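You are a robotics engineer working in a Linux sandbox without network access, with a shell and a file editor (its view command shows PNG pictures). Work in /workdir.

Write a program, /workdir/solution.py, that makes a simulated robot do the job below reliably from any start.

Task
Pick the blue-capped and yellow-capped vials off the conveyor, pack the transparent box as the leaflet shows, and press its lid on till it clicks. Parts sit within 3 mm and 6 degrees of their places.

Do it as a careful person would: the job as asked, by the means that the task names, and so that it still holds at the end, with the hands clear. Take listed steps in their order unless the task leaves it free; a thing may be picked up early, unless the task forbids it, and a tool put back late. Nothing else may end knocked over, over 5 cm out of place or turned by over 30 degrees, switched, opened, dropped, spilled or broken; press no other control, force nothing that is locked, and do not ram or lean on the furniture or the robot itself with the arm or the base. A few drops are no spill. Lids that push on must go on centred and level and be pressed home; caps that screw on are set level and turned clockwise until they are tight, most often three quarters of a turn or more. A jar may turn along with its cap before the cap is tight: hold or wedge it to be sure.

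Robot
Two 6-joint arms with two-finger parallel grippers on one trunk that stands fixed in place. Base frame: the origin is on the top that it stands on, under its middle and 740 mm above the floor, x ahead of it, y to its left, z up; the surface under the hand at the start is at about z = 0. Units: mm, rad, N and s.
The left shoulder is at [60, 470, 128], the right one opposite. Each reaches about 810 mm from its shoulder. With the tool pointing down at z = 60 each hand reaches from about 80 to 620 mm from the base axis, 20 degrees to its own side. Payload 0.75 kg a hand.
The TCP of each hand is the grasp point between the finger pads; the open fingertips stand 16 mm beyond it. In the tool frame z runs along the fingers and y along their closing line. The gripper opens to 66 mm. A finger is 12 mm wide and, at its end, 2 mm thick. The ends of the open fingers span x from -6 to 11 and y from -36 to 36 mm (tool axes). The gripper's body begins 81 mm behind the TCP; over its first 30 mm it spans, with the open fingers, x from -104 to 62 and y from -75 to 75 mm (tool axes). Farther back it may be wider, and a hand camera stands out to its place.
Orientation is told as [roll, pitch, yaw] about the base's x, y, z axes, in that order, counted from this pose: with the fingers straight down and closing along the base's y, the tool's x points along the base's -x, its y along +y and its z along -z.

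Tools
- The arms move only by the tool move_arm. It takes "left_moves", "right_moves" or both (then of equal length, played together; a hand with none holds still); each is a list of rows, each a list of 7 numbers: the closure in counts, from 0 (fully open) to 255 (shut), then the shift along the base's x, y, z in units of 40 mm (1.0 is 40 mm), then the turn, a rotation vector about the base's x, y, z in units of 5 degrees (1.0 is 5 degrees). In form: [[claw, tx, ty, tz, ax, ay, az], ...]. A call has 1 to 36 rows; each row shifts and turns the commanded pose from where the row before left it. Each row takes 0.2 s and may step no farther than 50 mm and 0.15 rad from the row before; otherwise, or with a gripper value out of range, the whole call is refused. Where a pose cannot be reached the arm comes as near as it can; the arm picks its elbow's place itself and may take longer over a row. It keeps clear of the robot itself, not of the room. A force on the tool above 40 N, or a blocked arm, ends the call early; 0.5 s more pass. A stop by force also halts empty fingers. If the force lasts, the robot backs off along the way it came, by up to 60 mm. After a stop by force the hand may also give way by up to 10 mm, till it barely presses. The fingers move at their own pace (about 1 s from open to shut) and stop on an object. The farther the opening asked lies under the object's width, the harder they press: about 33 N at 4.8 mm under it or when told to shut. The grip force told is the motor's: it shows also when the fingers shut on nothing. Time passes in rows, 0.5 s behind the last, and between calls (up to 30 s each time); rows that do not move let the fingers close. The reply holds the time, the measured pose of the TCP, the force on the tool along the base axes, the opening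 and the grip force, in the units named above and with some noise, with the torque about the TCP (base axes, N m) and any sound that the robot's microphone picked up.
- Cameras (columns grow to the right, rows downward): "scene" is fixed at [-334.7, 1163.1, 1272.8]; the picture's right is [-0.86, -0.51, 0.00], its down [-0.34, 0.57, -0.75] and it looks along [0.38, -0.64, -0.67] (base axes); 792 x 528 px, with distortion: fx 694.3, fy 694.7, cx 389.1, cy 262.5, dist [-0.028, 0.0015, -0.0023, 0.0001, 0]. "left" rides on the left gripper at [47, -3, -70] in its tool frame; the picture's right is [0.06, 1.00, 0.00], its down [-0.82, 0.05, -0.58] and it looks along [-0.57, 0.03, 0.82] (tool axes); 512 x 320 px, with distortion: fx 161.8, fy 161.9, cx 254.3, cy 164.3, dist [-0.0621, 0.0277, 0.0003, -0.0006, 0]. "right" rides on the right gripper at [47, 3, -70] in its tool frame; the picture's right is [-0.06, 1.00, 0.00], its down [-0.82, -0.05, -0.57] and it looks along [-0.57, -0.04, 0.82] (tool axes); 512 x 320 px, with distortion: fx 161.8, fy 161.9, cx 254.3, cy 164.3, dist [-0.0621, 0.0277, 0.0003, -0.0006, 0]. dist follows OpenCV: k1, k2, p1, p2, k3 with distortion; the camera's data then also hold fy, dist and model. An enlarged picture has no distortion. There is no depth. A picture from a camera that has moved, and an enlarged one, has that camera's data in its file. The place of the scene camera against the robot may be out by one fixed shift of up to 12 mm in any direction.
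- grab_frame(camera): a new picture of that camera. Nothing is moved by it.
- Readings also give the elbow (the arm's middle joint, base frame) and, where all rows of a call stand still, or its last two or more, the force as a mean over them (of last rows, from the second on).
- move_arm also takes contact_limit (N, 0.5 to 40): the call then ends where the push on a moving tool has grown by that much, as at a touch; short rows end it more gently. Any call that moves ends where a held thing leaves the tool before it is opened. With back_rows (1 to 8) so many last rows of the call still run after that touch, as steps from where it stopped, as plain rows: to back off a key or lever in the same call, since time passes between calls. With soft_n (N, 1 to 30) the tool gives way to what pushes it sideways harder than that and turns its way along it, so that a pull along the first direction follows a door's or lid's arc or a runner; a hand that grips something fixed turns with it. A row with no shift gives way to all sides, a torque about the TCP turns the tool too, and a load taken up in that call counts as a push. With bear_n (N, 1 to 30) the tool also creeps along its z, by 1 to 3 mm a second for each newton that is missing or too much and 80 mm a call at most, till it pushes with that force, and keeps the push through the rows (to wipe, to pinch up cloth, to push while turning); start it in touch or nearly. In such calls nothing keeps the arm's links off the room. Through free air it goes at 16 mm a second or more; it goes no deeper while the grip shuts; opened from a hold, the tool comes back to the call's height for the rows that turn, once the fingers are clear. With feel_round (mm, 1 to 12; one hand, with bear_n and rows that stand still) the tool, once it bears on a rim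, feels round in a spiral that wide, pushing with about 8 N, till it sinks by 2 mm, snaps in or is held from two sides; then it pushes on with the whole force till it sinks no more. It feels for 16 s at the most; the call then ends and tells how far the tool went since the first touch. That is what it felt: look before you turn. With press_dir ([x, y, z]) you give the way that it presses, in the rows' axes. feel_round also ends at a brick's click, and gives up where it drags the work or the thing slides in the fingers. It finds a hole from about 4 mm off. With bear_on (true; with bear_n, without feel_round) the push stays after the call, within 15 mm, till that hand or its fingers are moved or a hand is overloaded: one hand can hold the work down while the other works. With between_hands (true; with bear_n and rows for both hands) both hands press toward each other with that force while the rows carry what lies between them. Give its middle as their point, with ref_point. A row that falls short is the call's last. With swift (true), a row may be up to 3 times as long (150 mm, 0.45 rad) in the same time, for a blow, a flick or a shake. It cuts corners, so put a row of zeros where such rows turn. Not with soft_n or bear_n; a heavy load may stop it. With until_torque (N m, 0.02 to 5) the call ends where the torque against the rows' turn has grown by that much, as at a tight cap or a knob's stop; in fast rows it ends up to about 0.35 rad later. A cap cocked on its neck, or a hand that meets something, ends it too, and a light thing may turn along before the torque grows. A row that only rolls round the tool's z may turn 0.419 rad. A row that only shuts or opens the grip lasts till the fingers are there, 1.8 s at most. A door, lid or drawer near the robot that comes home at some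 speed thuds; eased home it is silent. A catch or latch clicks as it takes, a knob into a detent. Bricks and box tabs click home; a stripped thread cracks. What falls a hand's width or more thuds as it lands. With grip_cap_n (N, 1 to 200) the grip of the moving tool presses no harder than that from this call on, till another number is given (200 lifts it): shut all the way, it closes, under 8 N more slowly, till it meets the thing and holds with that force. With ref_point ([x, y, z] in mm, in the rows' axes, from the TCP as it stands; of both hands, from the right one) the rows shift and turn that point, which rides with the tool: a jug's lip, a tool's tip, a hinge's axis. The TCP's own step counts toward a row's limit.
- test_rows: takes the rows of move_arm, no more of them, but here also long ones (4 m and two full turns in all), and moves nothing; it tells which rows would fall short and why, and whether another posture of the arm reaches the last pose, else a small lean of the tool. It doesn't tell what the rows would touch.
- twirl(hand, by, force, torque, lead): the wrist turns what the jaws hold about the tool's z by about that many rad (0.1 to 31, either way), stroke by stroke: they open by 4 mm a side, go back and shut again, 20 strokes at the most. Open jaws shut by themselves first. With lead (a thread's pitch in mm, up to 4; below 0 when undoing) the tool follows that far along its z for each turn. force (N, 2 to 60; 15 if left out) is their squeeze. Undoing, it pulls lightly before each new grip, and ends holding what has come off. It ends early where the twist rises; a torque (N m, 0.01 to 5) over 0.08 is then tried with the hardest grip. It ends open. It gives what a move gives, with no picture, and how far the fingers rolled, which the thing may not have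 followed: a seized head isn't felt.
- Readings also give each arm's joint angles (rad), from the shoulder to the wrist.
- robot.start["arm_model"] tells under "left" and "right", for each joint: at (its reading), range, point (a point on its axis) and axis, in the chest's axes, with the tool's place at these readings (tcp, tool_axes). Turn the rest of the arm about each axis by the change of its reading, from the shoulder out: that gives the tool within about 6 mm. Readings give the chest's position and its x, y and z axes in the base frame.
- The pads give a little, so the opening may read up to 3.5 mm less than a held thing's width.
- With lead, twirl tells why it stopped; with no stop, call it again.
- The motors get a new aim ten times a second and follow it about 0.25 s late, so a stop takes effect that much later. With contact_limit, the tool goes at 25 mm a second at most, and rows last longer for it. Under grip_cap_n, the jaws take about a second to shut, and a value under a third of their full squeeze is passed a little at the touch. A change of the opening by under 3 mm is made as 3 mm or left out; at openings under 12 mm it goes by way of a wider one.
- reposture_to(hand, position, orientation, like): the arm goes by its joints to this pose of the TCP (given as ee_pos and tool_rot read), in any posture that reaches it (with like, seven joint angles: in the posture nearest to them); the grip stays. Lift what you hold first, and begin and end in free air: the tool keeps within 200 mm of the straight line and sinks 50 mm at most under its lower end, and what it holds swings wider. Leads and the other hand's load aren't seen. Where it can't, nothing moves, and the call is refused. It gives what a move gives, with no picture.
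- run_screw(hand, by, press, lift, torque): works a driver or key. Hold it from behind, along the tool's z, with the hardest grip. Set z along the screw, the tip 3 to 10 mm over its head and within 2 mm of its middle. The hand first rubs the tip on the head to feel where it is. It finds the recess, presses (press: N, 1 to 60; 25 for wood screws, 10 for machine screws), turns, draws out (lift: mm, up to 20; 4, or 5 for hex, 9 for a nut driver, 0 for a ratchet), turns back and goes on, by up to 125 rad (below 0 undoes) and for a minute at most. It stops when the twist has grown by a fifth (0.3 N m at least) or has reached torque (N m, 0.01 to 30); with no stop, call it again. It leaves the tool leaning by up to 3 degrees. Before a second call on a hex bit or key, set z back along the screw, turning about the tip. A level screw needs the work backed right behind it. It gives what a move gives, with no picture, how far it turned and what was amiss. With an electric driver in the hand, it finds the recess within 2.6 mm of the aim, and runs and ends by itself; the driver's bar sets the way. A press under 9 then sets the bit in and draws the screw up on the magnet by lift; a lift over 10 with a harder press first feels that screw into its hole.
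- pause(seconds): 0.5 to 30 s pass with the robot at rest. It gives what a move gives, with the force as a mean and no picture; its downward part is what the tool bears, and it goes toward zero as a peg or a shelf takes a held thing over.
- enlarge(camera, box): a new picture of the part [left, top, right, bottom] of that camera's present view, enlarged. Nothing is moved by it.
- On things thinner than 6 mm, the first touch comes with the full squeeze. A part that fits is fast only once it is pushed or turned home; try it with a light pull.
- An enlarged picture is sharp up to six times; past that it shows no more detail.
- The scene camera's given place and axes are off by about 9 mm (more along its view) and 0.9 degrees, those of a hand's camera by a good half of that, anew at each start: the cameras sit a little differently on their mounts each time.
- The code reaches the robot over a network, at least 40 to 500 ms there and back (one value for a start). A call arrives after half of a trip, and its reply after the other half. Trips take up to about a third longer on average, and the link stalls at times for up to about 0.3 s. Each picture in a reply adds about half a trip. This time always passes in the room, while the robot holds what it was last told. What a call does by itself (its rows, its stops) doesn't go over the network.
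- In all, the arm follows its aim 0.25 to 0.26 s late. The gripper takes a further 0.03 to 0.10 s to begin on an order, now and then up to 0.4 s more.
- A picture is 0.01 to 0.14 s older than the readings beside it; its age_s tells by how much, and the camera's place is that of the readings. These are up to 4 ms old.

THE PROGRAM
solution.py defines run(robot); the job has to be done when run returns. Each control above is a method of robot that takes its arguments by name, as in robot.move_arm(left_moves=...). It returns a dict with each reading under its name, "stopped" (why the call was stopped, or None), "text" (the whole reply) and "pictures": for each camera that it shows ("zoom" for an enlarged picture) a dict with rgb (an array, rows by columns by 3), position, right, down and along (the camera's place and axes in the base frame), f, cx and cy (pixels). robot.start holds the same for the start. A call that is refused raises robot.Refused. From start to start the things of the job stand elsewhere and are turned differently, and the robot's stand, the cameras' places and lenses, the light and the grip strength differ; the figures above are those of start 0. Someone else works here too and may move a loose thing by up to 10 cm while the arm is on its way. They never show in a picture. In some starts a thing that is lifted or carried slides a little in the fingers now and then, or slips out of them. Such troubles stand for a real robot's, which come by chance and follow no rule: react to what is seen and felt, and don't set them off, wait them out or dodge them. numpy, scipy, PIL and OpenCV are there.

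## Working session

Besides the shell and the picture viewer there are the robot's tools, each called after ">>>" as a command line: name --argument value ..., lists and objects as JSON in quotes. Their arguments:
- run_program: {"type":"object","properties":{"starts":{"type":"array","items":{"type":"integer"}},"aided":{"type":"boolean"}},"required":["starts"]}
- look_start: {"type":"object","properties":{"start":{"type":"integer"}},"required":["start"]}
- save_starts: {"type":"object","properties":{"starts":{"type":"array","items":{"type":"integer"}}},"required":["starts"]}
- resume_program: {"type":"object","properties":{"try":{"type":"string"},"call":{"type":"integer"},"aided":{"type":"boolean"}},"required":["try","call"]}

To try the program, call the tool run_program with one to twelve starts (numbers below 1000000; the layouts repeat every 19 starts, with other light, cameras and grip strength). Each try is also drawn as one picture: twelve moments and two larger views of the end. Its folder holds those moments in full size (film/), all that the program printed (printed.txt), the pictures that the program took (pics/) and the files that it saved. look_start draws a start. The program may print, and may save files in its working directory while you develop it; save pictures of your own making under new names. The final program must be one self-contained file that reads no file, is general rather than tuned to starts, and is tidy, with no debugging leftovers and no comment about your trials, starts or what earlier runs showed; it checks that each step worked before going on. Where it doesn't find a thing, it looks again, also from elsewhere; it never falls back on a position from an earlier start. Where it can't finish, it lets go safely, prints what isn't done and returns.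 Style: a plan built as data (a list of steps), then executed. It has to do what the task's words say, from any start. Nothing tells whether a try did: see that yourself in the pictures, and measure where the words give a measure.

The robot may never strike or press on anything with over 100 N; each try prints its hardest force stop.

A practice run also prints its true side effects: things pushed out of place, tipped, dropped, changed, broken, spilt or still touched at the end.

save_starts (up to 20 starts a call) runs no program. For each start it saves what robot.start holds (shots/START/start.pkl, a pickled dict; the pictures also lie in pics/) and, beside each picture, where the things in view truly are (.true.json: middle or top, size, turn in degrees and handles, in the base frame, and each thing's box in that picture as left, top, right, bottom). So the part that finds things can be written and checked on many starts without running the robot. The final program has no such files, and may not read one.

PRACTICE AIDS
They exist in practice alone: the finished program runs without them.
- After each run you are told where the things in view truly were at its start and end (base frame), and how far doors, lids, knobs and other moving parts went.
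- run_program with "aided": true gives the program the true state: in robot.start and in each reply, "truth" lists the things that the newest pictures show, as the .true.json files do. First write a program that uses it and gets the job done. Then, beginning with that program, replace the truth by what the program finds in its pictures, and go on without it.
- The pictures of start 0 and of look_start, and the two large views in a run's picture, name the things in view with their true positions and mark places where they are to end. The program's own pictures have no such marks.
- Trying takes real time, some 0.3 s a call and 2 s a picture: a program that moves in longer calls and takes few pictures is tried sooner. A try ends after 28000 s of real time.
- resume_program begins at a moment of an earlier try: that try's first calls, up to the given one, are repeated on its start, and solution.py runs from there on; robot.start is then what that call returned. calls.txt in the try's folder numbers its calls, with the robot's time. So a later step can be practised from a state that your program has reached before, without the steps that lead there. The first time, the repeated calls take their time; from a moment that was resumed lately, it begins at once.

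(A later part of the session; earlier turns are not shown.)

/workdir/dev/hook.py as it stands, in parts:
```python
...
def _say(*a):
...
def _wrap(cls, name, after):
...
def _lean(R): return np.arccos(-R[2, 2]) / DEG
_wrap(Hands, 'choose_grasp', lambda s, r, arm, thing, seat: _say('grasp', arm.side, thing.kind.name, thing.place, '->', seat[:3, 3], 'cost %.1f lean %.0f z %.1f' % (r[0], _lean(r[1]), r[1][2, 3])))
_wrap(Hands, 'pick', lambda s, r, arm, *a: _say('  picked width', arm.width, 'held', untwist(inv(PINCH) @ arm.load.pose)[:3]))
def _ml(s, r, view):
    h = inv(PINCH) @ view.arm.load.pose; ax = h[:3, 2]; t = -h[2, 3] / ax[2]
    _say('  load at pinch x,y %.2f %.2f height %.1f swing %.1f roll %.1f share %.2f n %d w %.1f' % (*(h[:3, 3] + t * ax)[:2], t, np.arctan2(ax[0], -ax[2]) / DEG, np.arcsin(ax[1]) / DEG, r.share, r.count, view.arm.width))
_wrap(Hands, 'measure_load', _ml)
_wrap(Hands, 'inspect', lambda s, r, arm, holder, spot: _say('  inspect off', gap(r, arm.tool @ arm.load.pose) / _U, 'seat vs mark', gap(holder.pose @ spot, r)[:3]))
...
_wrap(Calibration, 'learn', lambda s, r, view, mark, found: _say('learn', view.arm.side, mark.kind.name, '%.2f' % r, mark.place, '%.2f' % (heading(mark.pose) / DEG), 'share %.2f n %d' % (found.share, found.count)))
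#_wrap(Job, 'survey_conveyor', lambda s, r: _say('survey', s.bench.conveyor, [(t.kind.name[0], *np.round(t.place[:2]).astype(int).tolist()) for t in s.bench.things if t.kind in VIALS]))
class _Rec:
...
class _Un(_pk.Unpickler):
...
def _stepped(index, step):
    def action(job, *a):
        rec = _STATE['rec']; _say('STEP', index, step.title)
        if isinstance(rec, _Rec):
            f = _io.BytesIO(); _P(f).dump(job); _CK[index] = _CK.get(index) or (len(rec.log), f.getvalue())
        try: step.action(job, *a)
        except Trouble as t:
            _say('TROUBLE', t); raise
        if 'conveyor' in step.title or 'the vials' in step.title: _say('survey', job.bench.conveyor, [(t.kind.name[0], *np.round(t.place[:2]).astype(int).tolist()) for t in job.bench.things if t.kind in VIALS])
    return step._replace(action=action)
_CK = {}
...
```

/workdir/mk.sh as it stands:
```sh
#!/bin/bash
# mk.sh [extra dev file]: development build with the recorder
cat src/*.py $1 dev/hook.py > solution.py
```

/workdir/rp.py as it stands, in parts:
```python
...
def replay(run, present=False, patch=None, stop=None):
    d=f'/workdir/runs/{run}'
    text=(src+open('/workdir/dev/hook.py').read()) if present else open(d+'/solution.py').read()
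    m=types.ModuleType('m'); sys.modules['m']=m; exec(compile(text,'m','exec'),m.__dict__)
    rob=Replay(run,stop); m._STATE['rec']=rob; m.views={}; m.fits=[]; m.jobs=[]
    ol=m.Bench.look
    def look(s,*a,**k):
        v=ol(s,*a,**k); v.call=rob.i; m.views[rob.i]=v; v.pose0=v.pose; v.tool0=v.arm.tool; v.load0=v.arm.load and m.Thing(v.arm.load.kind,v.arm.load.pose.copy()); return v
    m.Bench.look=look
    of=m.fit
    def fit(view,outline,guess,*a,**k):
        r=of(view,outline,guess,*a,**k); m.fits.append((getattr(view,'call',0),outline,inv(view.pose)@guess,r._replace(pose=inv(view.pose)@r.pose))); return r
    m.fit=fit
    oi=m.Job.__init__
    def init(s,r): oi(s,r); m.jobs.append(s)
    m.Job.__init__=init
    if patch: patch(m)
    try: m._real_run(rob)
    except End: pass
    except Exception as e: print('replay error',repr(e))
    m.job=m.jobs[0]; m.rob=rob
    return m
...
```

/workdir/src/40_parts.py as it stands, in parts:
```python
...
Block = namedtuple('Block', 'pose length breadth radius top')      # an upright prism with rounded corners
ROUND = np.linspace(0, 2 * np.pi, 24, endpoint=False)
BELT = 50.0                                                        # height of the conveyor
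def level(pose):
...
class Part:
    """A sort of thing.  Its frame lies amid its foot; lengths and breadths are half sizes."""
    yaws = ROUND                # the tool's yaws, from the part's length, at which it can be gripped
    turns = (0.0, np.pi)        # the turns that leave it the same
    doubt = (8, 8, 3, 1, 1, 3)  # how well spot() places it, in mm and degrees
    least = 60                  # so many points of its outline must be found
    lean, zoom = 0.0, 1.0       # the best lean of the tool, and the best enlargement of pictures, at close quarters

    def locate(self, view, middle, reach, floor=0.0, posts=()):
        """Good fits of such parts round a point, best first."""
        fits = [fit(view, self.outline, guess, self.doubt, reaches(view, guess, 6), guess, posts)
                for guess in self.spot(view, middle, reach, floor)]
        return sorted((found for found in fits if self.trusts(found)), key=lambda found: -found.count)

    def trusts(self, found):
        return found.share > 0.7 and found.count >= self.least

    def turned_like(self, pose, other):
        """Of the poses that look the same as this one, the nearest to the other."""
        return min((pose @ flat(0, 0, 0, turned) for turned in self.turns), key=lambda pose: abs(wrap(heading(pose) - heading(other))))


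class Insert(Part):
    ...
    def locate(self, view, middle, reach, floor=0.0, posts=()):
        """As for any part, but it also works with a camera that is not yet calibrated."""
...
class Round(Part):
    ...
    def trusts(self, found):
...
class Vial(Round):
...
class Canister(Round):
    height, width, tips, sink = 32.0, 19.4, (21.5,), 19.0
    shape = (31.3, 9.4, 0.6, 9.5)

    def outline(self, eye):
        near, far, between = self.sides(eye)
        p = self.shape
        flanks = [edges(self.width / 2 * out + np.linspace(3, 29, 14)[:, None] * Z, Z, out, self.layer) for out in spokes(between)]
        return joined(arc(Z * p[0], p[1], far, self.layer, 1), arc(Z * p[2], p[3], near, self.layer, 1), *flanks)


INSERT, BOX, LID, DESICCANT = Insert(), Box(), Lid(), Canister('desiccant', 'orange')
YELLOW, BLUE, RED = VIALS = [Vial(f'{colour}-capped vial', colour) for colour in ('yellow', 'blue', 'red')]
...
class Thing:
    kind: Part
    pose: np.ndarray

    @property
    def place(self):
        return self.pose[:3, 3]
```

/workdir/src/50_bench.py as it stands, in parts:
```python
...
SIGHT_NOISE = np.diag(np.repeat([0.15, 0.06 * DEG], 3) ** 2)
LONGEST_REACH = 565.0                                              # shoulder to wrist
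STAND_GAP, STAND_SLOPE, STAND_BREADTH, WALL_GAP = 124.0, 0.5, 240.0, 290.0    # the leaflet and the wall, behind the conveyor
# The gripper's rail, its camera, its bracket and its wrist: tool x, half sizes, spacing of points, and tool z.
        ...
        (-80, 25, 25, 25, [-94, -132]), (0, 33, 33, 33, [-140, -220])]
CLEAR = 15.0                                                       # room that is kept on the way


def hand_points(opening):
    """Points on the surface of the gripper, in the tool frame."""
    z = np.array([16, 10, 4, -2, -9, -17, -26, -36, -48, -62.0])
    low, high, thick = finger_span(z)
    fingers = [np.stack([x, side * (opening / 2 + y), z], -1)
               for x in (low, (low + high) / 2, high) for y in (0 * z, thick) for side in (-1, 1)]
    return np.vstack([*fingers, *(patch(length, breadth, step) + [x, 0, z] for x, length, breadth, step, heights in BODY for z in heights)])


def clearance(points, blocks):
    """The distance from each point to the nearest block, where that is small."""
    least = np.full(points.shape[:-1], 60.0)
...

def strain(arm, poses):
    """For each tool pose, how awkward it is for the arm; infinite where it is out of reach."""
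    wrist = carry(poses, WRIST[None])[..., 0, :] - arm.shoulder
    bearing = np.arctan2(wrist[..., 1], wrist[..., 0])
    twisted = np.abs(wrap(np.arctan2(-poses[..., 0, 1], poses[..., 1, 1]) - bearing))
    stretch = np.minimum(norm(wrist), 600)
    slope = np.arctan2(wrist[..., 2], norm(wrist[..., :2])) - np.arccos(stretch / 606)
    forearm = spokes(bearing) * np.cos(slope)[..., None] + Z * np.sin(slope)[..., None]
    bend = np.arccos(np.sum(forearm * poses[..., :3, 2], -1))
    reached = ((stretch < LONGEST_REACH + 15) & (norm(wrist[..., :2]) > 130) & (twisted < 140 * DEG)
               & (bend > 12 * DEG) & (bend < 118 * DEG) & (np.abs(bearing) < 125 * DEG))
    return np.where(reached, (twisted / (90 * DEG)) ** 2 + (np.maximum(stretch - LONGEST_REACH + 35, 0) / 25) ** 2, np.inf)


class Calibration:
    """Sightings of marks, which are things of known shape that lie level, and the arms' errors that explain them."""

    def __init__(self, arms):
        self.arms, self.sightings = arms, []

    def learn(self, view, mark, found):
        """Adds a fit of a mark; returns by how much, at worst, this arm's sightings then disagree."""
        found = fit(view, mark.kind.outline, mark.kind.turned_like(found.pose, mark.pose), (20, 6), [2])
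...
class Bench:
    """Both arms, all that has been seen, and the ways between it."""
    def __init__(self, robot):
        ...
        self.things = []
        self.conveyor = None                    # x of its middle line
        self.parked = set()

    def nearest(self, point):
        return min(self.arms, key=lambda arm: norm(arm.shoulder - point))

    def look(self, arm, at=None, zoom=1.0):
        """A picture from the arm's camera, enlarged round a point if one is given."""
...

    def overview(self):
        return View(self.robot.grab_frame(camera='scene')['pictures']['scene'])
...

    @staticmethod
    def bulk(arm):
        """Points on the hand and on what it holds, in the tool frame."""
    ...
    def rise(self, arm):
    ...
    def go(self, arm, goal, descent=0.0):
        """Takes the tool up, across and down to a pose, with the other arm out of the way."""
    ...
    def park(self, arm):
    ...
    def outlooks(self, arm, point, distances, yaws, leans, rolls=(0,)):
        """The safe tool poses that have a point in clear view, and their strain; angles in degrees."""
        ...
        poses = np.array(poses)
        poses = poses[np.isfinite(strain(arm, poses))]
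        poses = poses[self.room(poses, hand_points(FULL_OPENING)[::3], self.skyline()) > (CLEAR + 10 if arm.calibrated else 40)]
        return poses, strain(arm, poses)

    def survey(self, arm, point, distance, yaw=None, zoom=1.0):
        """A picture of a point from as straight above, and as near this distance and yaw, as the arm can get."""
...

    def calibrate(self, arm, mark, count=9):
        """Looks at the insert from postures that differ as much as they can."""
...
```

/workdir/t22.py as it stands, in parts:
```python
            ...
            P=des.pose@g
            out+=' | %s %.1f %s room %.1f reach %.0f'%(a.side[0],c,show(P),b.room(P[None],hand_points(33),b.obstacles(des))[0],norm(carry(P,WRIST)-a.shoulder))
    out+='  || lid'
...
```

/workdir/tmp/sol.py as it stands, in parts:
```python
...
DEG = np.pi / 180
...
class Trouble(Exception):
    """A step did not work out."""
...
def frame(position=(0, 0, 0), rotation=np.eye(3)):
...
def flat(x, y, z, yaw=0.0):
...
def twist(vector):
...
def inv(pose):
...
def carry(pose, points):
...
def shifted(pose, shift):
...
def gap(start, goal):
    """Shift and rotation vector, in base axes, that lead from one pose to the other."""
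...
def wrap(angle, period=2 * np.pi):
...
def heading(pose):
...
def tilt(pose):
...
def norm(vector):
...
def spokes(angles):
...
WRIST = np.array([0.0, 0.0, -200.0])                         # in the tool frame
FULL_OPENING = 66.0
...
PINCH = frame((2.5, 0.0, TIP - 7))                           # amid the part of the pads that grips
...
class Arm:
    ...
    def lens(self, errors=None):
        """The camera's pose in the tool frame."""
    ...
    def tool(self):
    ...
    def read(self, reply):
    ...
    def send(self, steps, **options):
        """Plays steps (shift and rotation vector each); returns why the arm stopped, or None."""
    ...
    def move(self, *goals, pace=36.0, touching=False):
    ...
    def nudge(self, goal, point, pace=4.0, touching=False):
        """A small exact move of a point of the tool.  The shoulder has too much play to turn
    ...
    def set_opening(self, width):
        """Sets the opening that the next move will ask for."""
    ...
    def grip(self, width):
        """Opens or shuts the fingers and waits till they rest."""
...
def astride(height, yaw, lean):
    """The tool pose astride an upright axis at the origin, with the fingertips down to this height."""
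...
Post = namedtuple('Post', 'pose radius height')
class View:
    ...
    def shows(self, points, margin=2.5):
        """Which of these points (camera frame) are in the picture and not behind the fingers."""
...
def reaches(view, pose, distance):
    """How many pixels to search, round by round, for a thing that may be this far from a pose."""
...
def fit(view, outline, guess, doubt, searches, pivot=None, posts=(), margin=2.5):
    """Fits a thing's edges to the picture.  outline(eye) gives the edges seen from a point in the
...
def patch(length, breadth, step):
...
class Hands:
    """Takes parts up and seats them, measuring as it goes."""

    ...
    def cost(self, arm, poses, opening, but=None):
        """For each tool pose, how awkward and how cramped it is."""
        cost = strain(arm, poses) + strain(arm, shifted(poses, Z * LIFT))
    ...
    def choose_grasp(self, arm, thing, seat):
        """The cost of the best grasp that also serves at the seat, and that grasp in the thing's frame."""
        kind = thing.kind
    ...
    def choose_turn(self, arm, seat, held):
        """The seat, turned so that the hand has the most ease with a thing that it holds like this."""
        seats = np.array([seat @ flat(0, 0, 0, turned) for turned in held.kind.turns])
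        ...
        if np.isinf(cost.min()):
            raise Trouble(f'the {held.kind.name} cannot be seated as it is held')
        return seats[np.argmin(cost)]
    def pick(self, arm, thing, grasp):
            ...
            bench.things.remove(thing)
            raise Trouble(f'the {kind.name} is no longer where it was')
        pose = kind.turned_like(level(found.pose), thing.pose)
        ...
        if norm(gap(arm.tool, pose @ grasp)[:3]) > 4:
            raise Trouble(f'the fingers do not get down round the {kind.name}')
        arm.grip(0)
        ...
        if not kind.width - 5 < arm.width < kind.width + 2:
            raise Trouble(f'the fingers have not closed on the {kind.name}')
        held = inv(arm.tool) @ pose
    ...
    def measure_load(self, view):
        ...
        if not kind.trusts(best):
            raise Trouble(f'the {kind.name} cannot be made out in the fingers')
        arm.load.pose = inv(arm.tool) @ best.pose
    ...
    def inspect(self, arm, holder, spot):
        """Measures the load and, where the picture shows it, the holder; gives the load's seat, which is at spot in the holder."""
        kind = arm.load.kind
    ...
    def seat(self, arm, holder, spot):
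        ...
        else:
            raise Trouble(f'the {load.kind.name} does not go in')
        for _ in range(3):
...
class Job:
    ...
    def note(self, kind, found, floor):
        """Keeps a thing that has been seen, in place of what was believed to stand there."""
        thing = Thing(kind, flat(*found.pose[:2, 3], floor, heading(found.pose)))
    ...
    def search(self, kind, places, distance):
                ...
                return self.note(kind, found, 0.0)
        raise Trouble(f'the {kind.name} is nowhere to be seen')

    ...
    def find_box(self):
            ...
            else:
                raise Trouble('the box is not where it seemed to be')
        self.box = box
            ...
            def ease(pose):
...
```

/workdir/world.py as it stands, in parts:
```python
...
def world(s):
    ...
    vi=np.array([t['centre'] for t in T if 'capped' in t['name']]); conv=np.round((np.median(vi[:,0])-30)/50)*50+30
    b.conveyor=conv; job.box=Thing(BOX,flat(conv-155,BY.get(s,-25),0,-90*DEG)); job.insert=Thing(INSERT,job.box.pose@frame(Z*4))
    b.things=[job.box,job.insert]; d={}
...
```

```bash
cd /workdir && python3 - <<'EOF'
p='src/50_bench.py'; s=open(p).read()
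old=s[s.index("STAND_GAP, STAND_SLOPE"):s.index("def hand_points")]
new='''CLEAR = 15.0                                                       # room that is kept on the way
# The station's fixed parts, from the middle of the box.  The conveyor's frame, rails, brackets and motor
# (x, y, half sizes, top); the front, slope and half breadth of the leaflet's stand; the back wall.
CONVEYOR = 155.0
FIXTURES = [(CONVEYOR, 0, 35, 472, BELT), (CONVEYOR, 0, 28, 472, 64),
            *((CONVEYOR, y, 38, 9, 66) for y in (-420, -140, 140, 420)), (CONVEYOR + 100, 452, 65, 22, 55)]
STAND_FRONT, STAND_SLOPE, STAND_BREADTH, WALL = 280.0, 0.5, 238.0, 445.0
NEAREST_STATION = flat(175, 0, 0)                                  # to keep clear of till the box has been seen
# The gripper's rail, camera, bracket and wrist: tool x, half sizes, the spacing of points, and their tool z.
BODY = [(0, 22.5, 75, 15, [-70]), (0, 30, 75, 30, [-96]), (51, 11, 11, 22, [-68, -90]),
        (-80, 25, 25, 25, [-94, -132]), (0, 33, 33, 33, [-140, -220])]


'''
s=s.replace(old,new)
old=s[s.index("def strain"):s.index("class Calibration")]
new='''def strain(arm, poses, spare=0.0):
    """For each tool pose, how awkward it is for the arm; infinite where it is out of reach, or within spare of that."""
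    wrist = carry(poses, WRIST[None])[..., 0, :] - arm.shoulder
    bearing = np.arctan2(wrist[..., 1], wrist[..., 0])
    stretch = np.minimum(norm(wrist), 600)
    slope = np.arctan2(wrist[..., 2], norm(wrist[..., :2])) - np.arccos(stretch / 606)
    forearm = spokes(bearing) * np.cos(slope)[..., None] + Z * np.sin(slope)[..., None]
    x, y, z = np.einsum('...i,...ij->j...', forearm, poses[..., :3, :3])
    bend = np.arccos(np.clip(z, -1, 1))
    twisted = np.maximum(np.abs(np.arctan2(y, -x)), np.abs(wrap(np.arctan2(-poses[..., 0, 1], poses[..., 1, 1]) - bearing)))
    slack = spare / 3 * DEG
    reached = ((stretch < LONGEST_REACH - spare) & (norm(wrist[..., :2]) > 120 + spare) & (twisted < 166 * DEG - slack)
               & (bend > 10 * DEG + slack) & (bend < 121 * DEG - slack) & (np.abs(bearing) < 125 * DEG))
    return np.where(reached, (twisted / (90 * DEG)) ** 2 + (np.maximum(stretch - LONGEST_REACH + 60, 0) / 25) ** 2, np.inf)


'''
s=s.replace(old,new)
s=s.replace("LONGEST_REACH = 565.0                                              # shoulder to wrist","LONGEST_REACH = 592.0                                              # shoulder to wrist\nSPARE = 14.0                                                       # of it, kept in hand when planning")
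s=s.replace("        self.conveyor = None                    # x of its middle line\n","        self.box = None\n")
old=s[s.index("    def overview"):s.index("    @staticmethod\n    def bulk")]
new='''    @property
    def station(self):
        """The frame of the box's fixture, with x towards the conveyor."""
        return flat(*self.box.place, wrap(heading(self.box.pose) + 90 * DEG, np.pi)) if self.box else NEAREST_STATION

    def obstacles(self, but=None):
        blocks = [Block(np.eye(4), 2000, 2000, 0, 0), Block(np.eye(4), 0, 0, 55, 900)]
        for arm in self.arms:
            blocks += [Block(frame(arm.shoulder), 0, 0, 120, 22), Block(frame(arm.shoulder), 0, 0, 65, 190)]
        if self.box:
            blocks += [Block(self.station @ flat(x, y, 0), length, breadth, 0, top) for x, y, length, breadth, top in FIXTURES]
        return blocks + [block for thing in self.things if thing is not but for block in thing.kind.blocks(thing.pose)]

    def skyline(self):
        """The obstacles, and whatever may stand unseen on the table or the conveyor."""
        vials = BELT + Vial.height
        if not self.box:
            return self.obstacles() + [Block(np.eye(4), 2000, 2000, 0, vials + 15)]
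        return self.obstacles() + [Block(np.eye(4), 2000, 2000, 0, Vial.height),
                                   Block(self.station @ flat(CONVEYOR, 0, 0), 26, 472, 0, vials)]

    def free(self, points, blocks):
        """The distance from each point to anything, where that is small."""
        x, y, z = np.moveaxis(carry(inv(self.station), points), -1, 0)
        stand = STAND_FRONT + STAND_SLOPE * np.maximum(z - 50, 0) - x
        if self.box:
            stand = np.minimum(np.maximum(stand, np.abs(y) - STAND_BREADTH), WALL - x)
        return np.minimum(clearance(points, blocks), stand)

    def room(self, poses, points, blocks):
        """For each tool pose, the least distance from these points of the tool to anything."""
        return self.free(carry(poses, points), blocks).min(-1)

'''
s=s.replace(old,new)
s=s.replace('''        poses = poses[np.isfinite(strain(arm, poses))]
        poses = poses[self.room(poses, hand_points(FULL_OPENING)[::3], self.skyline()) > (CLEAR + 10 if arm.calibrated else 40)]
''','''        poses = poses[np.isfinite(strain(arm, poses, 2 * SPARE if arm.calibrated else 3 * SPARE))]
        poses = poses[self.room(poses, hand_points(FULL_OPENING), self.skyline()) > (CLEAR + 10 if arm.calibrated else 45)]
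''')
open(p,'w').write(s)

p='src/40_parts.py'; s=open(p).read()
s=s.replace('''    lean, zoom = 0.0, 1.0       # the best lean of the tool, and the best enlargement of pictures, at close quarters
''','''    lean, zoom = 0.0, 1.0       # the best lean of the tool, and the best enlargement of pictures, at close quarters
    margin = 14.0               # how much wider than the part the fingers open to take it
''')
s=s.replace("    height, width, tips, sink = 32.0, 19.4, (21.5,), 19.0\n","    height, width, tips, sink = 32.0, 19.4, (21.5, 24.0), 19.0\n    margin = 9.0\n")
open(p,'w').write(s)
EOF
cat > src/60_hands.py <<'EOF'


# ---------------------------------------------------------------- picking up and seating

LEANS = np.arange(0, 41, 5) * DEG
LIFT = 80.0                     # about so far a part is lifted from, and lowered to, its place


def posts_of(things):
    return [Post(thing.pose, thing.kind.width / 2 + 0.7, thing.kind.height + 0.5) for thing in things if isinstance(thing.kind, Round)]


class Hands:
    """Takes parts up and seats them, measuring as it goes."""

    def __init__(self, bench):
        self.bench = bench
        self.origin = None                      # the tool's pose where the load was taken up

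    def cost(self, arm, poses, opening, but=None, spare=SPARE):
        """For each tool pose, how awkward and how cramped it is."""
        cost = strain(arm, poses, spare) + strain(arm, shifted(poses, Z * LIFT), spare)
        reached = np.isfinite(cost)
        room = self.bench.room(poses[reached], hand_points(opening), self.bench.obstacles(but))
        cost[reached] += np.where(room > (0.3 if spare else -1), (np.maximum(6 - room, 0) / 2) ** 2, np.inf)
        return cost

    def choose_grasp(self, arm, thing, seat):
        """The cost of the best grasp that also serves at the seat, and that grasp in the thing's frame."""
        kind = thing.kind
        grasps = np.array([[[astride(tips, yaw, lean) for yaw in kind.yaws] for lean in LEANS] for tips in kind.tips])
        taking = self.cost(arm, thing.pose @ grasps, kind.width + kind.margin, thing)
        seating = self.cost(arm, seat @ grasps, kind.width + 5, thing)
        seating = np.min([np.roll(seating, round(turned / (2 * np.pi) * len(kind.yaws)), 2) for turned in kind.turns], 0)
        cost = taking + seating + ((LEANS[:, None] - kind.lean) / (15 * DEG)) ** 2 + np.arange(len(kind.tips))[:, None, None] * 0.7
        return cost.min(), grasps[np.unravel_index(np.argmin(cost), cost.shape)]

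    def choose_arm(self, thing, seat):
        """The arm, and its grasp, that take a thing to its seat with the most ease."""
        options = [(*self.choose_grasp(arm, thing, seat), arm) for arm in self.bench.arms if arm.calibrated]
        cost, grasp, arm = min(options, key=lambda option: option[0])
        if np.isinf(cost):
            raise Trouble(f'there is no way to grip the {thing.kind.name}')
        return arm, grasp

    def choose_turn(self, arm, seat, held):
        """The seat, turned so that the hand has the most ease with a thing that it holds like this."""
        seats = np.array([seat @ flat(0, 0, 0, turned) for turned in held.kind.turns])
        cost = self.cost(arm, seats @ inv(held.pose), held.kind.width + 5, spare=0.0)
        if np.isinf(cost.min()):
            raise Trouble(f'the {held.kind.name} cannot be seated as it is held')
        return seats[np.argmin(cost)]

    def measure(self, arm, thing):
        """A close look at a thing; gives its pose, or None if it is not about where it should be."""
        kind = thing.kind
        view = self.bench.look(arm, carry(thing.pose, Z * kind.height * 0.7), kind.zoom)
        posts = posts_of(other for other in self.bench.things if other is not thing)
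        found = fit(view, kind.outline, thing.pose, kind.doubt, reaches(view, thing.pose, 7), thing.pose, posts)
        if not kind.trusts(found):
            found = next(iter(kind.locate(view, thing.place, 12, thing.place[2], posts)), None)
        if found is None or norm(found.pose[:2, 3] - thing.place[:2]) > 15:
            return None
        return kind.turned_like(found.pose, thing.pose)

    def pick(self, arm, thing, grasp):
        bench, kind = self.bench, thing.kind
        above = Z * (kind.height - kind.tips[0] + 6)
        arm.set_opening(kind.width + kind.margin)
        bench.go(arm, shifted(thing.pose @ grasp, above + Z * 10), 20)
        pose = self.measure(arm, thing)
        if pose is None:
            raise Trouble(f'the {kind.name} is no longer where it was')
        thing.pose = level(pose)
        self.origin = thing.pose @ grasp
        arm.move(shifted(self.origin, above), self.origin, pace=8.0)
        if norm(gap(arm.tool, self.origin)[:3]) > 1.5:
            arm.nudge(self.origin, PINCH[:3, 3])
        if norm(gap(arm.tool, self.origin)[:3]) > 4:
            raise Trouble(f'the fingers do not get down round the {kind.name}')
        arm.grip(0)
        if not kind.width - 5 < arm.width < kind.width + 2:
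            raise Trouble(f'the fingers have not closed on the {kind.name}')
        bench.things.remove(thing)
        held = inv(arm.tool) @ thing.pose
        across = carry(held, Z * (inv(thing.pose) @ arm.tool @ PINCH)[2, 3])[1]
        arm.load = Thing(kind, shifted(held, -Y * across))
        bench.rise(arm)
        self.measure_load(self.look_at_load(arm))

    def look_at_load(self, arm):
        kind = arm.load.kind
        return self.bench.look(arm, carry(arm.tool @ arm.load.pose, Z * kind.height * 0.3), kind.zoom)

    @staticmethod
    def measure_load(view):
        """Finds how the load lies in the fingers, in which it may have slid, swung and spun."""
        arm, kind = view.arm, view.arm.load.kind
        if arm.width < kind.width - 8:
            raise Trouble(f'the {kind.name} has slipped out of the fingers')
        pinch, best = arm.tool @ PINCH, None
        spins = range(-16, 17, 8) if kind is INSERT else [0]
        slips = [(slide, swing, spin) for slide in (0, 7) for swing in range(-30, 31, 6) for spin in spins]
        for slide, swing, spin in sorted(slips, key=lambda slip: norm(np.array(slip))):
            guess = pinch @ twist([0, 0, slide, 0, swing * DEG, 0]) @ inv(PINCH) @ arm.load.pose @ flat(0, 0, 0, spin * DEG)
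            found = fit(view, kind.outline, guess, (3, 1.5, 3, 1.5, 4, 4), reaches(view, guess, 4), pinch)
            best = found if best is None or found.count > best.count else best
            if kind.trusts(best) and best.share > 0.85:
                break
        if not kind.trusts(best):
            raise Trouble(f'the {kind.name} cannot be made out in the fingers')
        arm.load.pose = inv(arm.tool) @ best.pose
        return best

    def inspect(self, arm, holder, spot):
        """Measures the load and, where the picture shows it, the holder; gives the load's seat, which is at spot in the holder."""
        view = self.look_at_load(arm)
        held = self.measure_load(view)
        pose = holder.pose
        if holder.kind is INSERT:
            posts = posts_of([Thing(arm.load.kind, held.pose), *self.bench.things])
            found = fit(view, INSERT.outline, pose, (2, 2, 1.5, 0.3, 0.3, 0.7), reaches(view, pose, 3), pose, posts)
            pose = found.pose if found.share > 0.6 and found.count > 20 else pose
        return pose @ spot

    def seat(self, arm, holder, spot):
        """Lowers the load to a pose given in the holder's frame; gives that pose as last seen."""
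        bench, load, sink = self.bench, arm.load, arm.load.kind.sink

        def lower(height, touching=False):
            arm.nudge(shifted(seat, Z * height) @ inv(load.pose), load.place, touching=touching)

        def offset():
            return gap(seat, arm.tool @ load.pose)

        for _ in range(5):
            seat = self.choose_turn(arm, holder.pose @ spot, load)
            spot = inv(holder.pose) @ seat
            bench.go(arm, shifted(seat, Z * (sink + 24)) @ inv(load.pose), 20)
            seat = self.inspect(arm, holder, spot)
            if norm(offset()[3:5]) > 5 * DEG:
                continue
            lower(sink + 11)
            seat = self.inspect(arm, holder, spot)
            for height in (6, 4.5, 3):
                lower(sink + height)
                if norm(offset()[:2]) < 0.35:
                    break
            lower(max(sink - 9, 1), True)
            seat = self.inspect(arm, holder, spot)
            if offset()[2] < sink - 3:
                break
        else:
            raise Trouble(f'the {load.kind.name} does not go in')
        for _ in range(3):
            if offset()[2] > 2:
                lower(0.5, True)
        return seat

    @staticmethod
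    def press(arm, force):
        """Bears straight down; tells whether anything clicked."""
        arm.send(np.zeros((20, 6)), bear_n=force, press_dir=[0, 0, -1])
        arm.lead = np.zeros(6)
        return 'click' in arm.text

    def release(self, arm):
        arm.grip(arm.load.kind.width + 5)
        arm.load = None
        self.bench.rise(arm)

    def put_back(self, arm):
        """Stands the load where it came from."""
        bench, load = self.bench, arm.load
        bench.go(arm, shifted(self.origin, Z * 40), 20)
        floor = (self.origin @ load.pose)[2, 3]
        arm.move(self.origin, pace=5.0, touching=True)
        self.release(arm)
EOF
cat > src/70_job.py <<'EOF'


# ---------------------------------------------------------------- the steps of the job

BOSS = len(INSERT.holes)                        # the desiccant's place is numbered after the holes
SPOTS = [frame(hole + Z * (INSERT.slab - Vial.sink)) for hole in INSERT.holes] + [frame(Z * (INSERT.height - DESICCANT.sink))]


class Job:
    def __init__(self, robot):
        self.bench = Bench(robot)
        self.hands = Hands(self.bench)
        self.insert = None
        self.packed = {}                        # by the number of its place
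        self.last_seen = {INSERT: (200, 300), BOX: (235, 0), DESICCANT: (200, -100), LID: (200, -300)}

    def known(self, kind):
        return [thing for thing in self.bench.things if thing.kind is kind and thing not in self.packed.values()]

    def note(self, kind, pose, floor):
        """Keeps a thing that has been seen, in place of what was believed to stand there."""
        thing = Thing(kind, flat(*pose[:2, 3], floor, heading(pose)))
        for other in self.known(kind):
            if kind not in VIALS or norm(other.place - thing.place) < 18:
                self.bench.things.remove(other)
        self.bench.things.append(thing)
        self.last_seen[kind] = thing.place[:2]
        return thing

    def find(self, kind, distance=300.0):
        """A thing that stands on the table; if it is not known, it is sought outward from where it was last seen."""
        bench = self.bench
        for thing in self.known(kind):
            return thing
        unseen = patch(300, 600, 40) + [300, 0, kind.height / 2]
        unseen = unseen[bench.free(unseen, bench.obstacles()) > 0]
        unseen = unseen[np.argsort(norm(unseen[:, :2] - self.last_seen[kind]))]
        while len(unseen):
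            place, unseen = unseen[0], unseen[1:]
            arm = bench.nearest(place, [arm for arm in bench.arms if arm.calibrated])
            if not bench.face(arm, place, distance):
                continue
            view = bench.look(arm)
            for found in kind.locate(view, place, 200):
                if bench.free(carry(found.pose, [Z * kind.height]), [])[0] > -8:
                    return self.note(kind, found.pose, 0.0)
            sight = unseen + np.array([0.1, 0.2, 0.3])[:, None, None] * (view.pose[:3, 3] - unseen)
            seen = view.shows(carry(inv(view.pose), unseen[:, None] + kind.hull)).mean(1) > 0.8
            unseen = unseen[~(seen & (norm(unseen - place) < 190) & (bench.free(sight, bench.obstacles()) > 0).all(0))]
        raise Trouble(f'the {kind.name} is nowhere to be seen')

    def find_insert(self):
        for arm in self.bench.arms[::-1]:
            self.bench.park(arm)
        insert = self.find(INSERT, 330.0)
        self.bench.calibrate(self.bench.nearest(insert.place), insert)

    def find_box(self):
        bench = self.bench
        arm, box = next(arm for arm in bench.arms if arm.calibrated), self.find(BOX, 400.0)
        middle = box.place + Z * BOX.height / 2
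        for yaw in (0, -60, 60):
            view = bench.survey(arm, middle, 270, arm.bearing(middle) + yaw * DEG)
            for found in BOX.locate(view, box.place, 15)[:1]:
                bench.calibration.learn(view, box, found)
                break
            else:
                raise Trouble('the box is not where it seemed to be')
        bench.box = box

    def transfer(self, thing, holder, spot):
        """Picks a thing up and lowers it to its spot in the holder; gives the arm, which still holds it, and the seat."""
        bench = self.bench
        arm, grasp = self.hands.choose_arm(thing, holder.pose @ spot)
        if holder.kind is BOX:                  # the load will hide the box, so it is measured first from that very posture
            seat = self.hands.choose_turn(arm, holder.pose @ spot, Thing(thing.kind, inv(grasp)))
            arm.set_opening(FULL_OPENING)
            bench.go(arm, shifted(seat @ grasp, Z * (thing.kind.sink + 12)), 20)
            view = bench.look(arm)
            found = fit(view, BOX.outline, holder.pose, (3, 1), [6, 3, 2, 2], holder.pose)
            if BOX.trusts(found):
                bench.calibration.learn(view, holder, found)
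        self.hands.pick(arm, thing, grasp)
        return arm, self.hands.seat(arm, holder, spot)

    def pack_insert(self):
        bench = self.bench
        arm, seat = self.transfer(self.find(INSERT), bench.box, frame(Z * BOX.floor))
        self.hands.release(arm)
        insert = self.note(INSERT, seat, BOX.floor)
        for yaw in (-45, 45):
            view = bench.survey(arm, insert.place + Z * INSERT.slab, 230, arm.bearing(insert.place) + yaw * DEG)
            found = next(iter(INSERT.locate(view, insert.place, 20, BOX.floor)), None)
            if found is None or norm(found.pose[:3, 3] - seat[:3, 3]) > 6 or tilt(found.pose) > 2.5 * DEG:
                raise Trouble('the insert does not lie on the floor of the box')
            bench.calibration.learn(view, insert, found)
        self.insert = insert

    def calibrate_other_arm(self):
        for arm in self.bench.arms:
            if not arm.calibrated:
                self.bench.calibrate(arm, self.insert)

    def survey_conveyor(self):
        bench = self.bench
        for y in (380, 130, -130, -380):
            place = carry(bench.station, (CONVEYOR, y, BELT + Vial.height))
            arm = bench.nearest(place)
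            view = bench.survey(arm, place, 240, -arm.sign * 10 * DEG)
            for kind in VIALS:
                for found in kind.locate(view, place, 180, BELT):
                    if abs(carry(inv(bench.station), found.pose[:3, 3])[0] - CONVEYOR) < 20:
                        self.note(kind, found.pose, BELT)

    def pair(self, vials, holes):
        """The vial and the hole to do next: the hardest pair of the matching that is easiest in all."""
        grasps = np.array([[astride(Vial.tips[0], yaw, lean) for yaw in ROUND] for lean in LEANS])
        costs = []
        for arm in self.bench.arms:
            taking, seating = (np.array([(strain(arm, pose @ grasps, SPARE) + strain(arm, shifted(pose @ grasps, Z * LIFT), SPARE)).min(1)
                                         for pose in poses])
                               for poses in ([vial.pose for vial in vials], [self.insert.pose @ SPOTS[hole] for hole in holes]))
            costs.append((taking[:, None] + seating + ((LEANS - Vial.lean) / (15 * DEG)) ** 2).min(2))
        costs = np.minimum(np.min(costs, 0), 100) ** 2
        vial, hole = max(zip(*linear_sum_assignment(costs)), key=lambda pair: costs[pair])
        return vials[vial], holes[hole]

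    def pack(self, thing, number):
        arm, seat = self.transfer(thing, self.insert, SPOTS[number])
        self.hands.release(arm)
        packed = Thing(thing.kind, seat)
        pose = self.hands.measure(arm, packed)
        if pose is None or norm(pose[:3, 3] - packed.place) > 3:
            print('unsure', None if pose is None else gap(seat, pose))
        self.packed[number] = Thing(thing.kind, self.insert.pose @ SPOTS[number])
        self.bench.things.append(self.packed[number])

    def pack_vial(self, kind, holes):
        holes = [hole for hole in holes if hole not in self.packed]
        if len(self.known(kind)) < len(holes):
            self.survey_conveyor()
        if not self.known(kind):
            raise Trouble(f'no {kind.name} is to be seen')
        self.pack(*self.pair(self.known(kind), holes))

    def pack_desiccant(self):
        self.pack(self.find(DESICCANT), BOSS)

    def close_lid(self):
        bench = self.bench
        arm, seat = self.transfer(self.find(LID), bench.box, frame(Z * (BOX.height - LID.sink)))
        for force in (10, 20, 30):
            clicked = self.hands.press(arm, force)
            print(force, clicked, gap(seat, arm.tool @ arm.load.pose), arm.force)
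            self.hands.inspect(arm, bench.box, inv(bench.box.pose) @ seat)
        self.hands.release(arm)
        print(gap(seat, self.hands.measure(arm, Thing(LID, seat))))

    def stand_clear(self):
        for arm in self.bench.arms:
            arm.set_opening(FULL_OPENING)
            if arm not in self.bench.parked:
                self.bench.park(arm)

    def recover(self):
        """Empties the hands, raises them, and forgets where the loose things were."""
        bench = self.bench
        for arm in bench.arms:
            if arm.load and arm.width < arm.load.kind.width - 8:
                self.last_seen[arm.load.kind] = arm.tool[:2, 3]
                arm.load = None
            if arm.load:
                self.hands.put_back(arm)
            elif arm not in bench.parked:
                arm.grip(max(arm.width + 6, 30))
                bench.rise(arm)
        bench.things = [thing for thing in (bench.box, self.insert, *self.packed.values()) if thing]
EOF
cat > src/90_plan.py <<'EOF'


# ---------------------------------------------------------------- the plan

Step = namedtuple('Step', 'title action arguments', defaults=[()])
MIDDLE_ROW, OUTER_ROWS = range(4), range(4, 12)
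PLAN = [
    Step('find the insert and calibrate the arm beside it', Job.find_insert),
    Step('find the box', Job.find_box),
    Step('put the insert into the box', Job.pack_insert),
    Step('calibrate the other arm', Job.calibrate_other_arm),
    *(Step(f'put yellow-capped vial {number + 1} into the middle row', Job.pack_vial, (YELLOW, MIDDLE_ROW)) for number in range(4)),
    *(Step(f'put blue-capped vial {number + 1} into an outer row', Job.pack_vial, (BLUE, OUTER_ROWS)) for number in range(8)),
    Step('put the desiccant into the middle of the insert', Job.pack_desiccant),
    Step('press the lid on till it clicks', Job.close_lid),
    Step('take the hands clear', Job.stand_clear),
]
TRIES = 3


def run(robot):
    job = Job(robot)
    for index, step in enumerate(PLAN):
        for _ in range(TRIES):
            try:
                step.action(job, *step.arguments)
                break
            except Trouble as trouble:
                print(f'{step.title}: {trouble}')
                job.recover()
        else:
            print('Not done:', '; '.join(step.title for step in PLAN[index:]))
            return
EOF
python3 - <<'EOF'
p='/workdir/src/50_bench.py'; s=open(p).read()
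s=s.replace('''    def nearest(self, point):
        return min(self.arms, key=lambda arm: norm(arm.shoulder - point))
''','''    def nearest(self, point, arms=None):
        return min(arms or self.arms, key=lambda arm: norm(arm.shoulder - point))
''')
old=s[s.index("    def survey(self"):s.index("    def calibrate(self")]
new='''    def face(self, arm, point, distance, yaw=None):
        """Takes the camera as straight above a point, and as near this distance and yaw, as it can get; False if it cannot."""
        for farther in (1, 1.25, 1.6):
            poses, cost = self.outlooks(arm, point, [distance * farther], range(-180, 180, 15), range(-10, 61, 10))
            if len(poses):
                cost = cost + (np.arccos(-poses[:, 2, 2]) / (25 * DEG)) ** 2
                if yaw is not None:
                    cost = cost + (wrap(np.arctan2(-poses[:, 0, 1], poses[:, 1, 1]) - yaw) / (20 * DEG)) ** 2
                arm.set_opening(FULL_OPENING)
                self.go(arm, poses[np.argmin(cost)])
                return True
        return False

    def survey(self, arm, point, distance, yaw=None, zoom=1.0):
        """A picture of a point that shows as much detail as one from this distance would."""
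        if not self.face(arm, point, distance, yaw):
            raise Trouble(f'the {arm.side} arm cannot look there')
        return self.look(arm, point, zoom * norm(carry(arm.tool, arm.lens()[:3, 3]) - point) / distance)

'''
s=s.replace(old,new)
open(p,'w').write(s)
p='/workdir/dev/hook.py'; s=open(p).read()
s=s.replace("def _ml(s, r, view):","def _ml(view, r):").replace("_wrap(Hands, 'measure_load', _ml)","""_oml = Hands.measure_load
def _nml(view):
    r = _oml(view); _ml(view, r); return r
Hands.measure_load = staticmethod(_nml)""")
s=s.replace("_wrap(Hands, 'choose_grasp', lambda s, r, arm, thing, seat: _say('grasp', arm.side, thing.kind.name, thing.place, '->', seat[:3, 3], 'cost %.1f lean %.0f z %.1f' % (r[0], _lean(r[1]), r[1][2, 3])))",
"_wrap(Hands, 'choose_arm', lambda s, r, thing, seat: _say('grasp', r[0].side, thing.kind.name, thing.place, '->', seat[:3, 3], 'cost %.1f lean %.0f z %.1f' % (s.choose_grasp(r[0], thing, seat)[0], _lean(r[1]), r[1][2, 3])))\n_wrap(Hands, 'measure', lambda s, r, arm, thing: _say('  measured', None if r is None else gap(thing.pose, r) / _U))\n_wrap(Job, 'find', lambda s, r, *a: _say('found', r.kind.name, r.place, '%.0f' % (heading(r.pose) / DEG)))")
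s=s.replace("#_wrap(Job, 'survey_conveyor', lambda s, r: _say('survey', s.bench.conveyor,","_wrap(Job, 'survey_conveyor', lambda s, r: _say('survey',")
s=s[:s.index("        if 'conveyor' in step.title")]+s[s.index("    return step._replace"):]
open(p,'w').write(s)
p='/workdir/world.py'; s=open(p).read()
s=s.replace("b.conveyor=conv; job.box=Thing","b.box=job.box=Thing")
open(p,'w').write(s)
EOF
sed -i 's/^sol.LEANS.*//; s/hand_points(33)/hand_points(28.4)/' t22.py; python3 t22.py
```

```text
0 des [ 125. -103.] | l 1.3 lean 20 yaw -89 z 42 room 9.9 reach 518 | r 1.8 lean 25 yaw 76 z 43 room 24.0 reach 303  || lid | r 4.0 lean 25 yaw 37 z 33
1 des [504.  17.] | l 9.2 lean 35 yaw -76 z 43 room 2.0 reach 542  || lid | r 1.6 lean 15 yaw 18 z 32
2 des [ 485. -415.] | r 1.6 lean 0 yaw -2 z 40 room 6.1 reach 445  || lid | r 0.6 lean 0 yaw -28 z 30
3 des [ 543. -113.] | r 5.8 lean 25 yaw 8 z 43 room 2.6 reach 535  || lid | r 1.7 lean 5 yaw 63 z 31
4 des [149.  15.] | l 1.0 lean 15 yaw -80 z 42 room 19.3 reach 426 | r 1.0 lean 10 yaw 85 z 41 room 17.3 reach 472  || lid | r 0.6 lean 5 yaw 10 z 31
5 des [115. -60.] | l 2.2 lean 20 yaw -134 z 42 room 8.7 reach 502 | r 1.0 lean 10 yaw 91 z 41 room 7.0 reach 396  || lid | r 1.8 lean 5 yaw 83 z 31
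6 des [ 432. -135.] | r 1.5 lean 20 yaw 19 z 42 room 8.5 reach 450  || lid | r 1.6 lean 0 yaw -3 z 30
7 des [ 414. -354.] | r 1.0 lean 10 yaw 18 z 41 room 21.5 reach 356  || lid | r 0.5 lean 0 yaw 9 z 30
8 des [115. -69.] | l 2.5 lean 5 yaw -75 z 41 room 7.4 reach 538 | r 1.0 lean 10 yaw 90 z 41 room 7.9 reach 388  || lid | r 2.9 lean 10 yaw 155 z 31
9 des [139.  92.] | l 1.0 lean 10 yaw -72 z 41 room 24.0 reach 369 | r 1.8 lean 25 yaw 78 z 43 room 9.9 reach 491  || lid | r 6.3 lean 25 yaw 125 z 33
10 des [ 264. -179.] | l 10.4 lean 40 yaw -68 z 42 room 2.7 reach 553 | r 1.0 lean 15 yaw 52 z 42 room 6.4 reach 322  || lid | r 1.1 lean 0 yaw 14 z 30
11 des [379.  32.] | l 3.0 lean 15 yaw 5 z 42 room 4.8 reach 528 | r 11.0 lean 20 yaw 20 z 42 room 1.0 reach 551  || lid | r 3.3 lean 15 yaw 132 z 32
12 des [522. -36.] | r 3.5 lean 30 yaw 43 z 43 room 6.5 reach 539  || lid | r 5.2 lean 25 yaw 14 z 33
13 des [512.  13.] | l 6.6 lean 35 yaw -71 z 43 room 3.8 reach 545  || lid | r 5.5 lean 25 yaw 28 z 33
14 des [ 425. -215.] | r 11.8 lean 25 yaw -177 z 43 room 2.1 reach 529  || lid | r 0.9 lean 10 yaw 87 z 31
15 des [ 93. 148.] | l 1.0 lean 10 yaw -88 z 41 room 24.0 reach 310 | r 3.7 lean 35 yaw 92 z 43 room 11.1 reach 508  || lid | r 8.8 lean 35 yaw 49 z 33
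16 des [271. -94.] | l 2.0 lean 25 yaw -74 z 43 room 9.0 reach 525 | r 1.8 lean 25 yaw 61 z 43 room 24.0 reach 358  || lid | r 7.2 lean 25 yaw 149 z 33
17 des [ 62. 138.] | l 1.0 lean 10 yaw -89 z 41 room 7.8 reach 318 | r 5.8 lean 35 yaw 136 z 43 room 12.4 reach 539  || lid | r 9.9 lean 35 yaw 111 z 33
18 des [ 297. -186.] | r 1.0 lean 10 yaw 49 z 41 room 15.1 reach 354  || lid | r 1.4 lean 5 yaw -29 z 31
```

```bash
cd /workdir && cat > dev/e_novials.py <<'EOF'

PLAN[:] = [s for s in PLAN if 'capped' not in s.title]
EOF
./mk.sh dev/e_novials.py; python3 -c "import solution"
```

```text
(no output)
```

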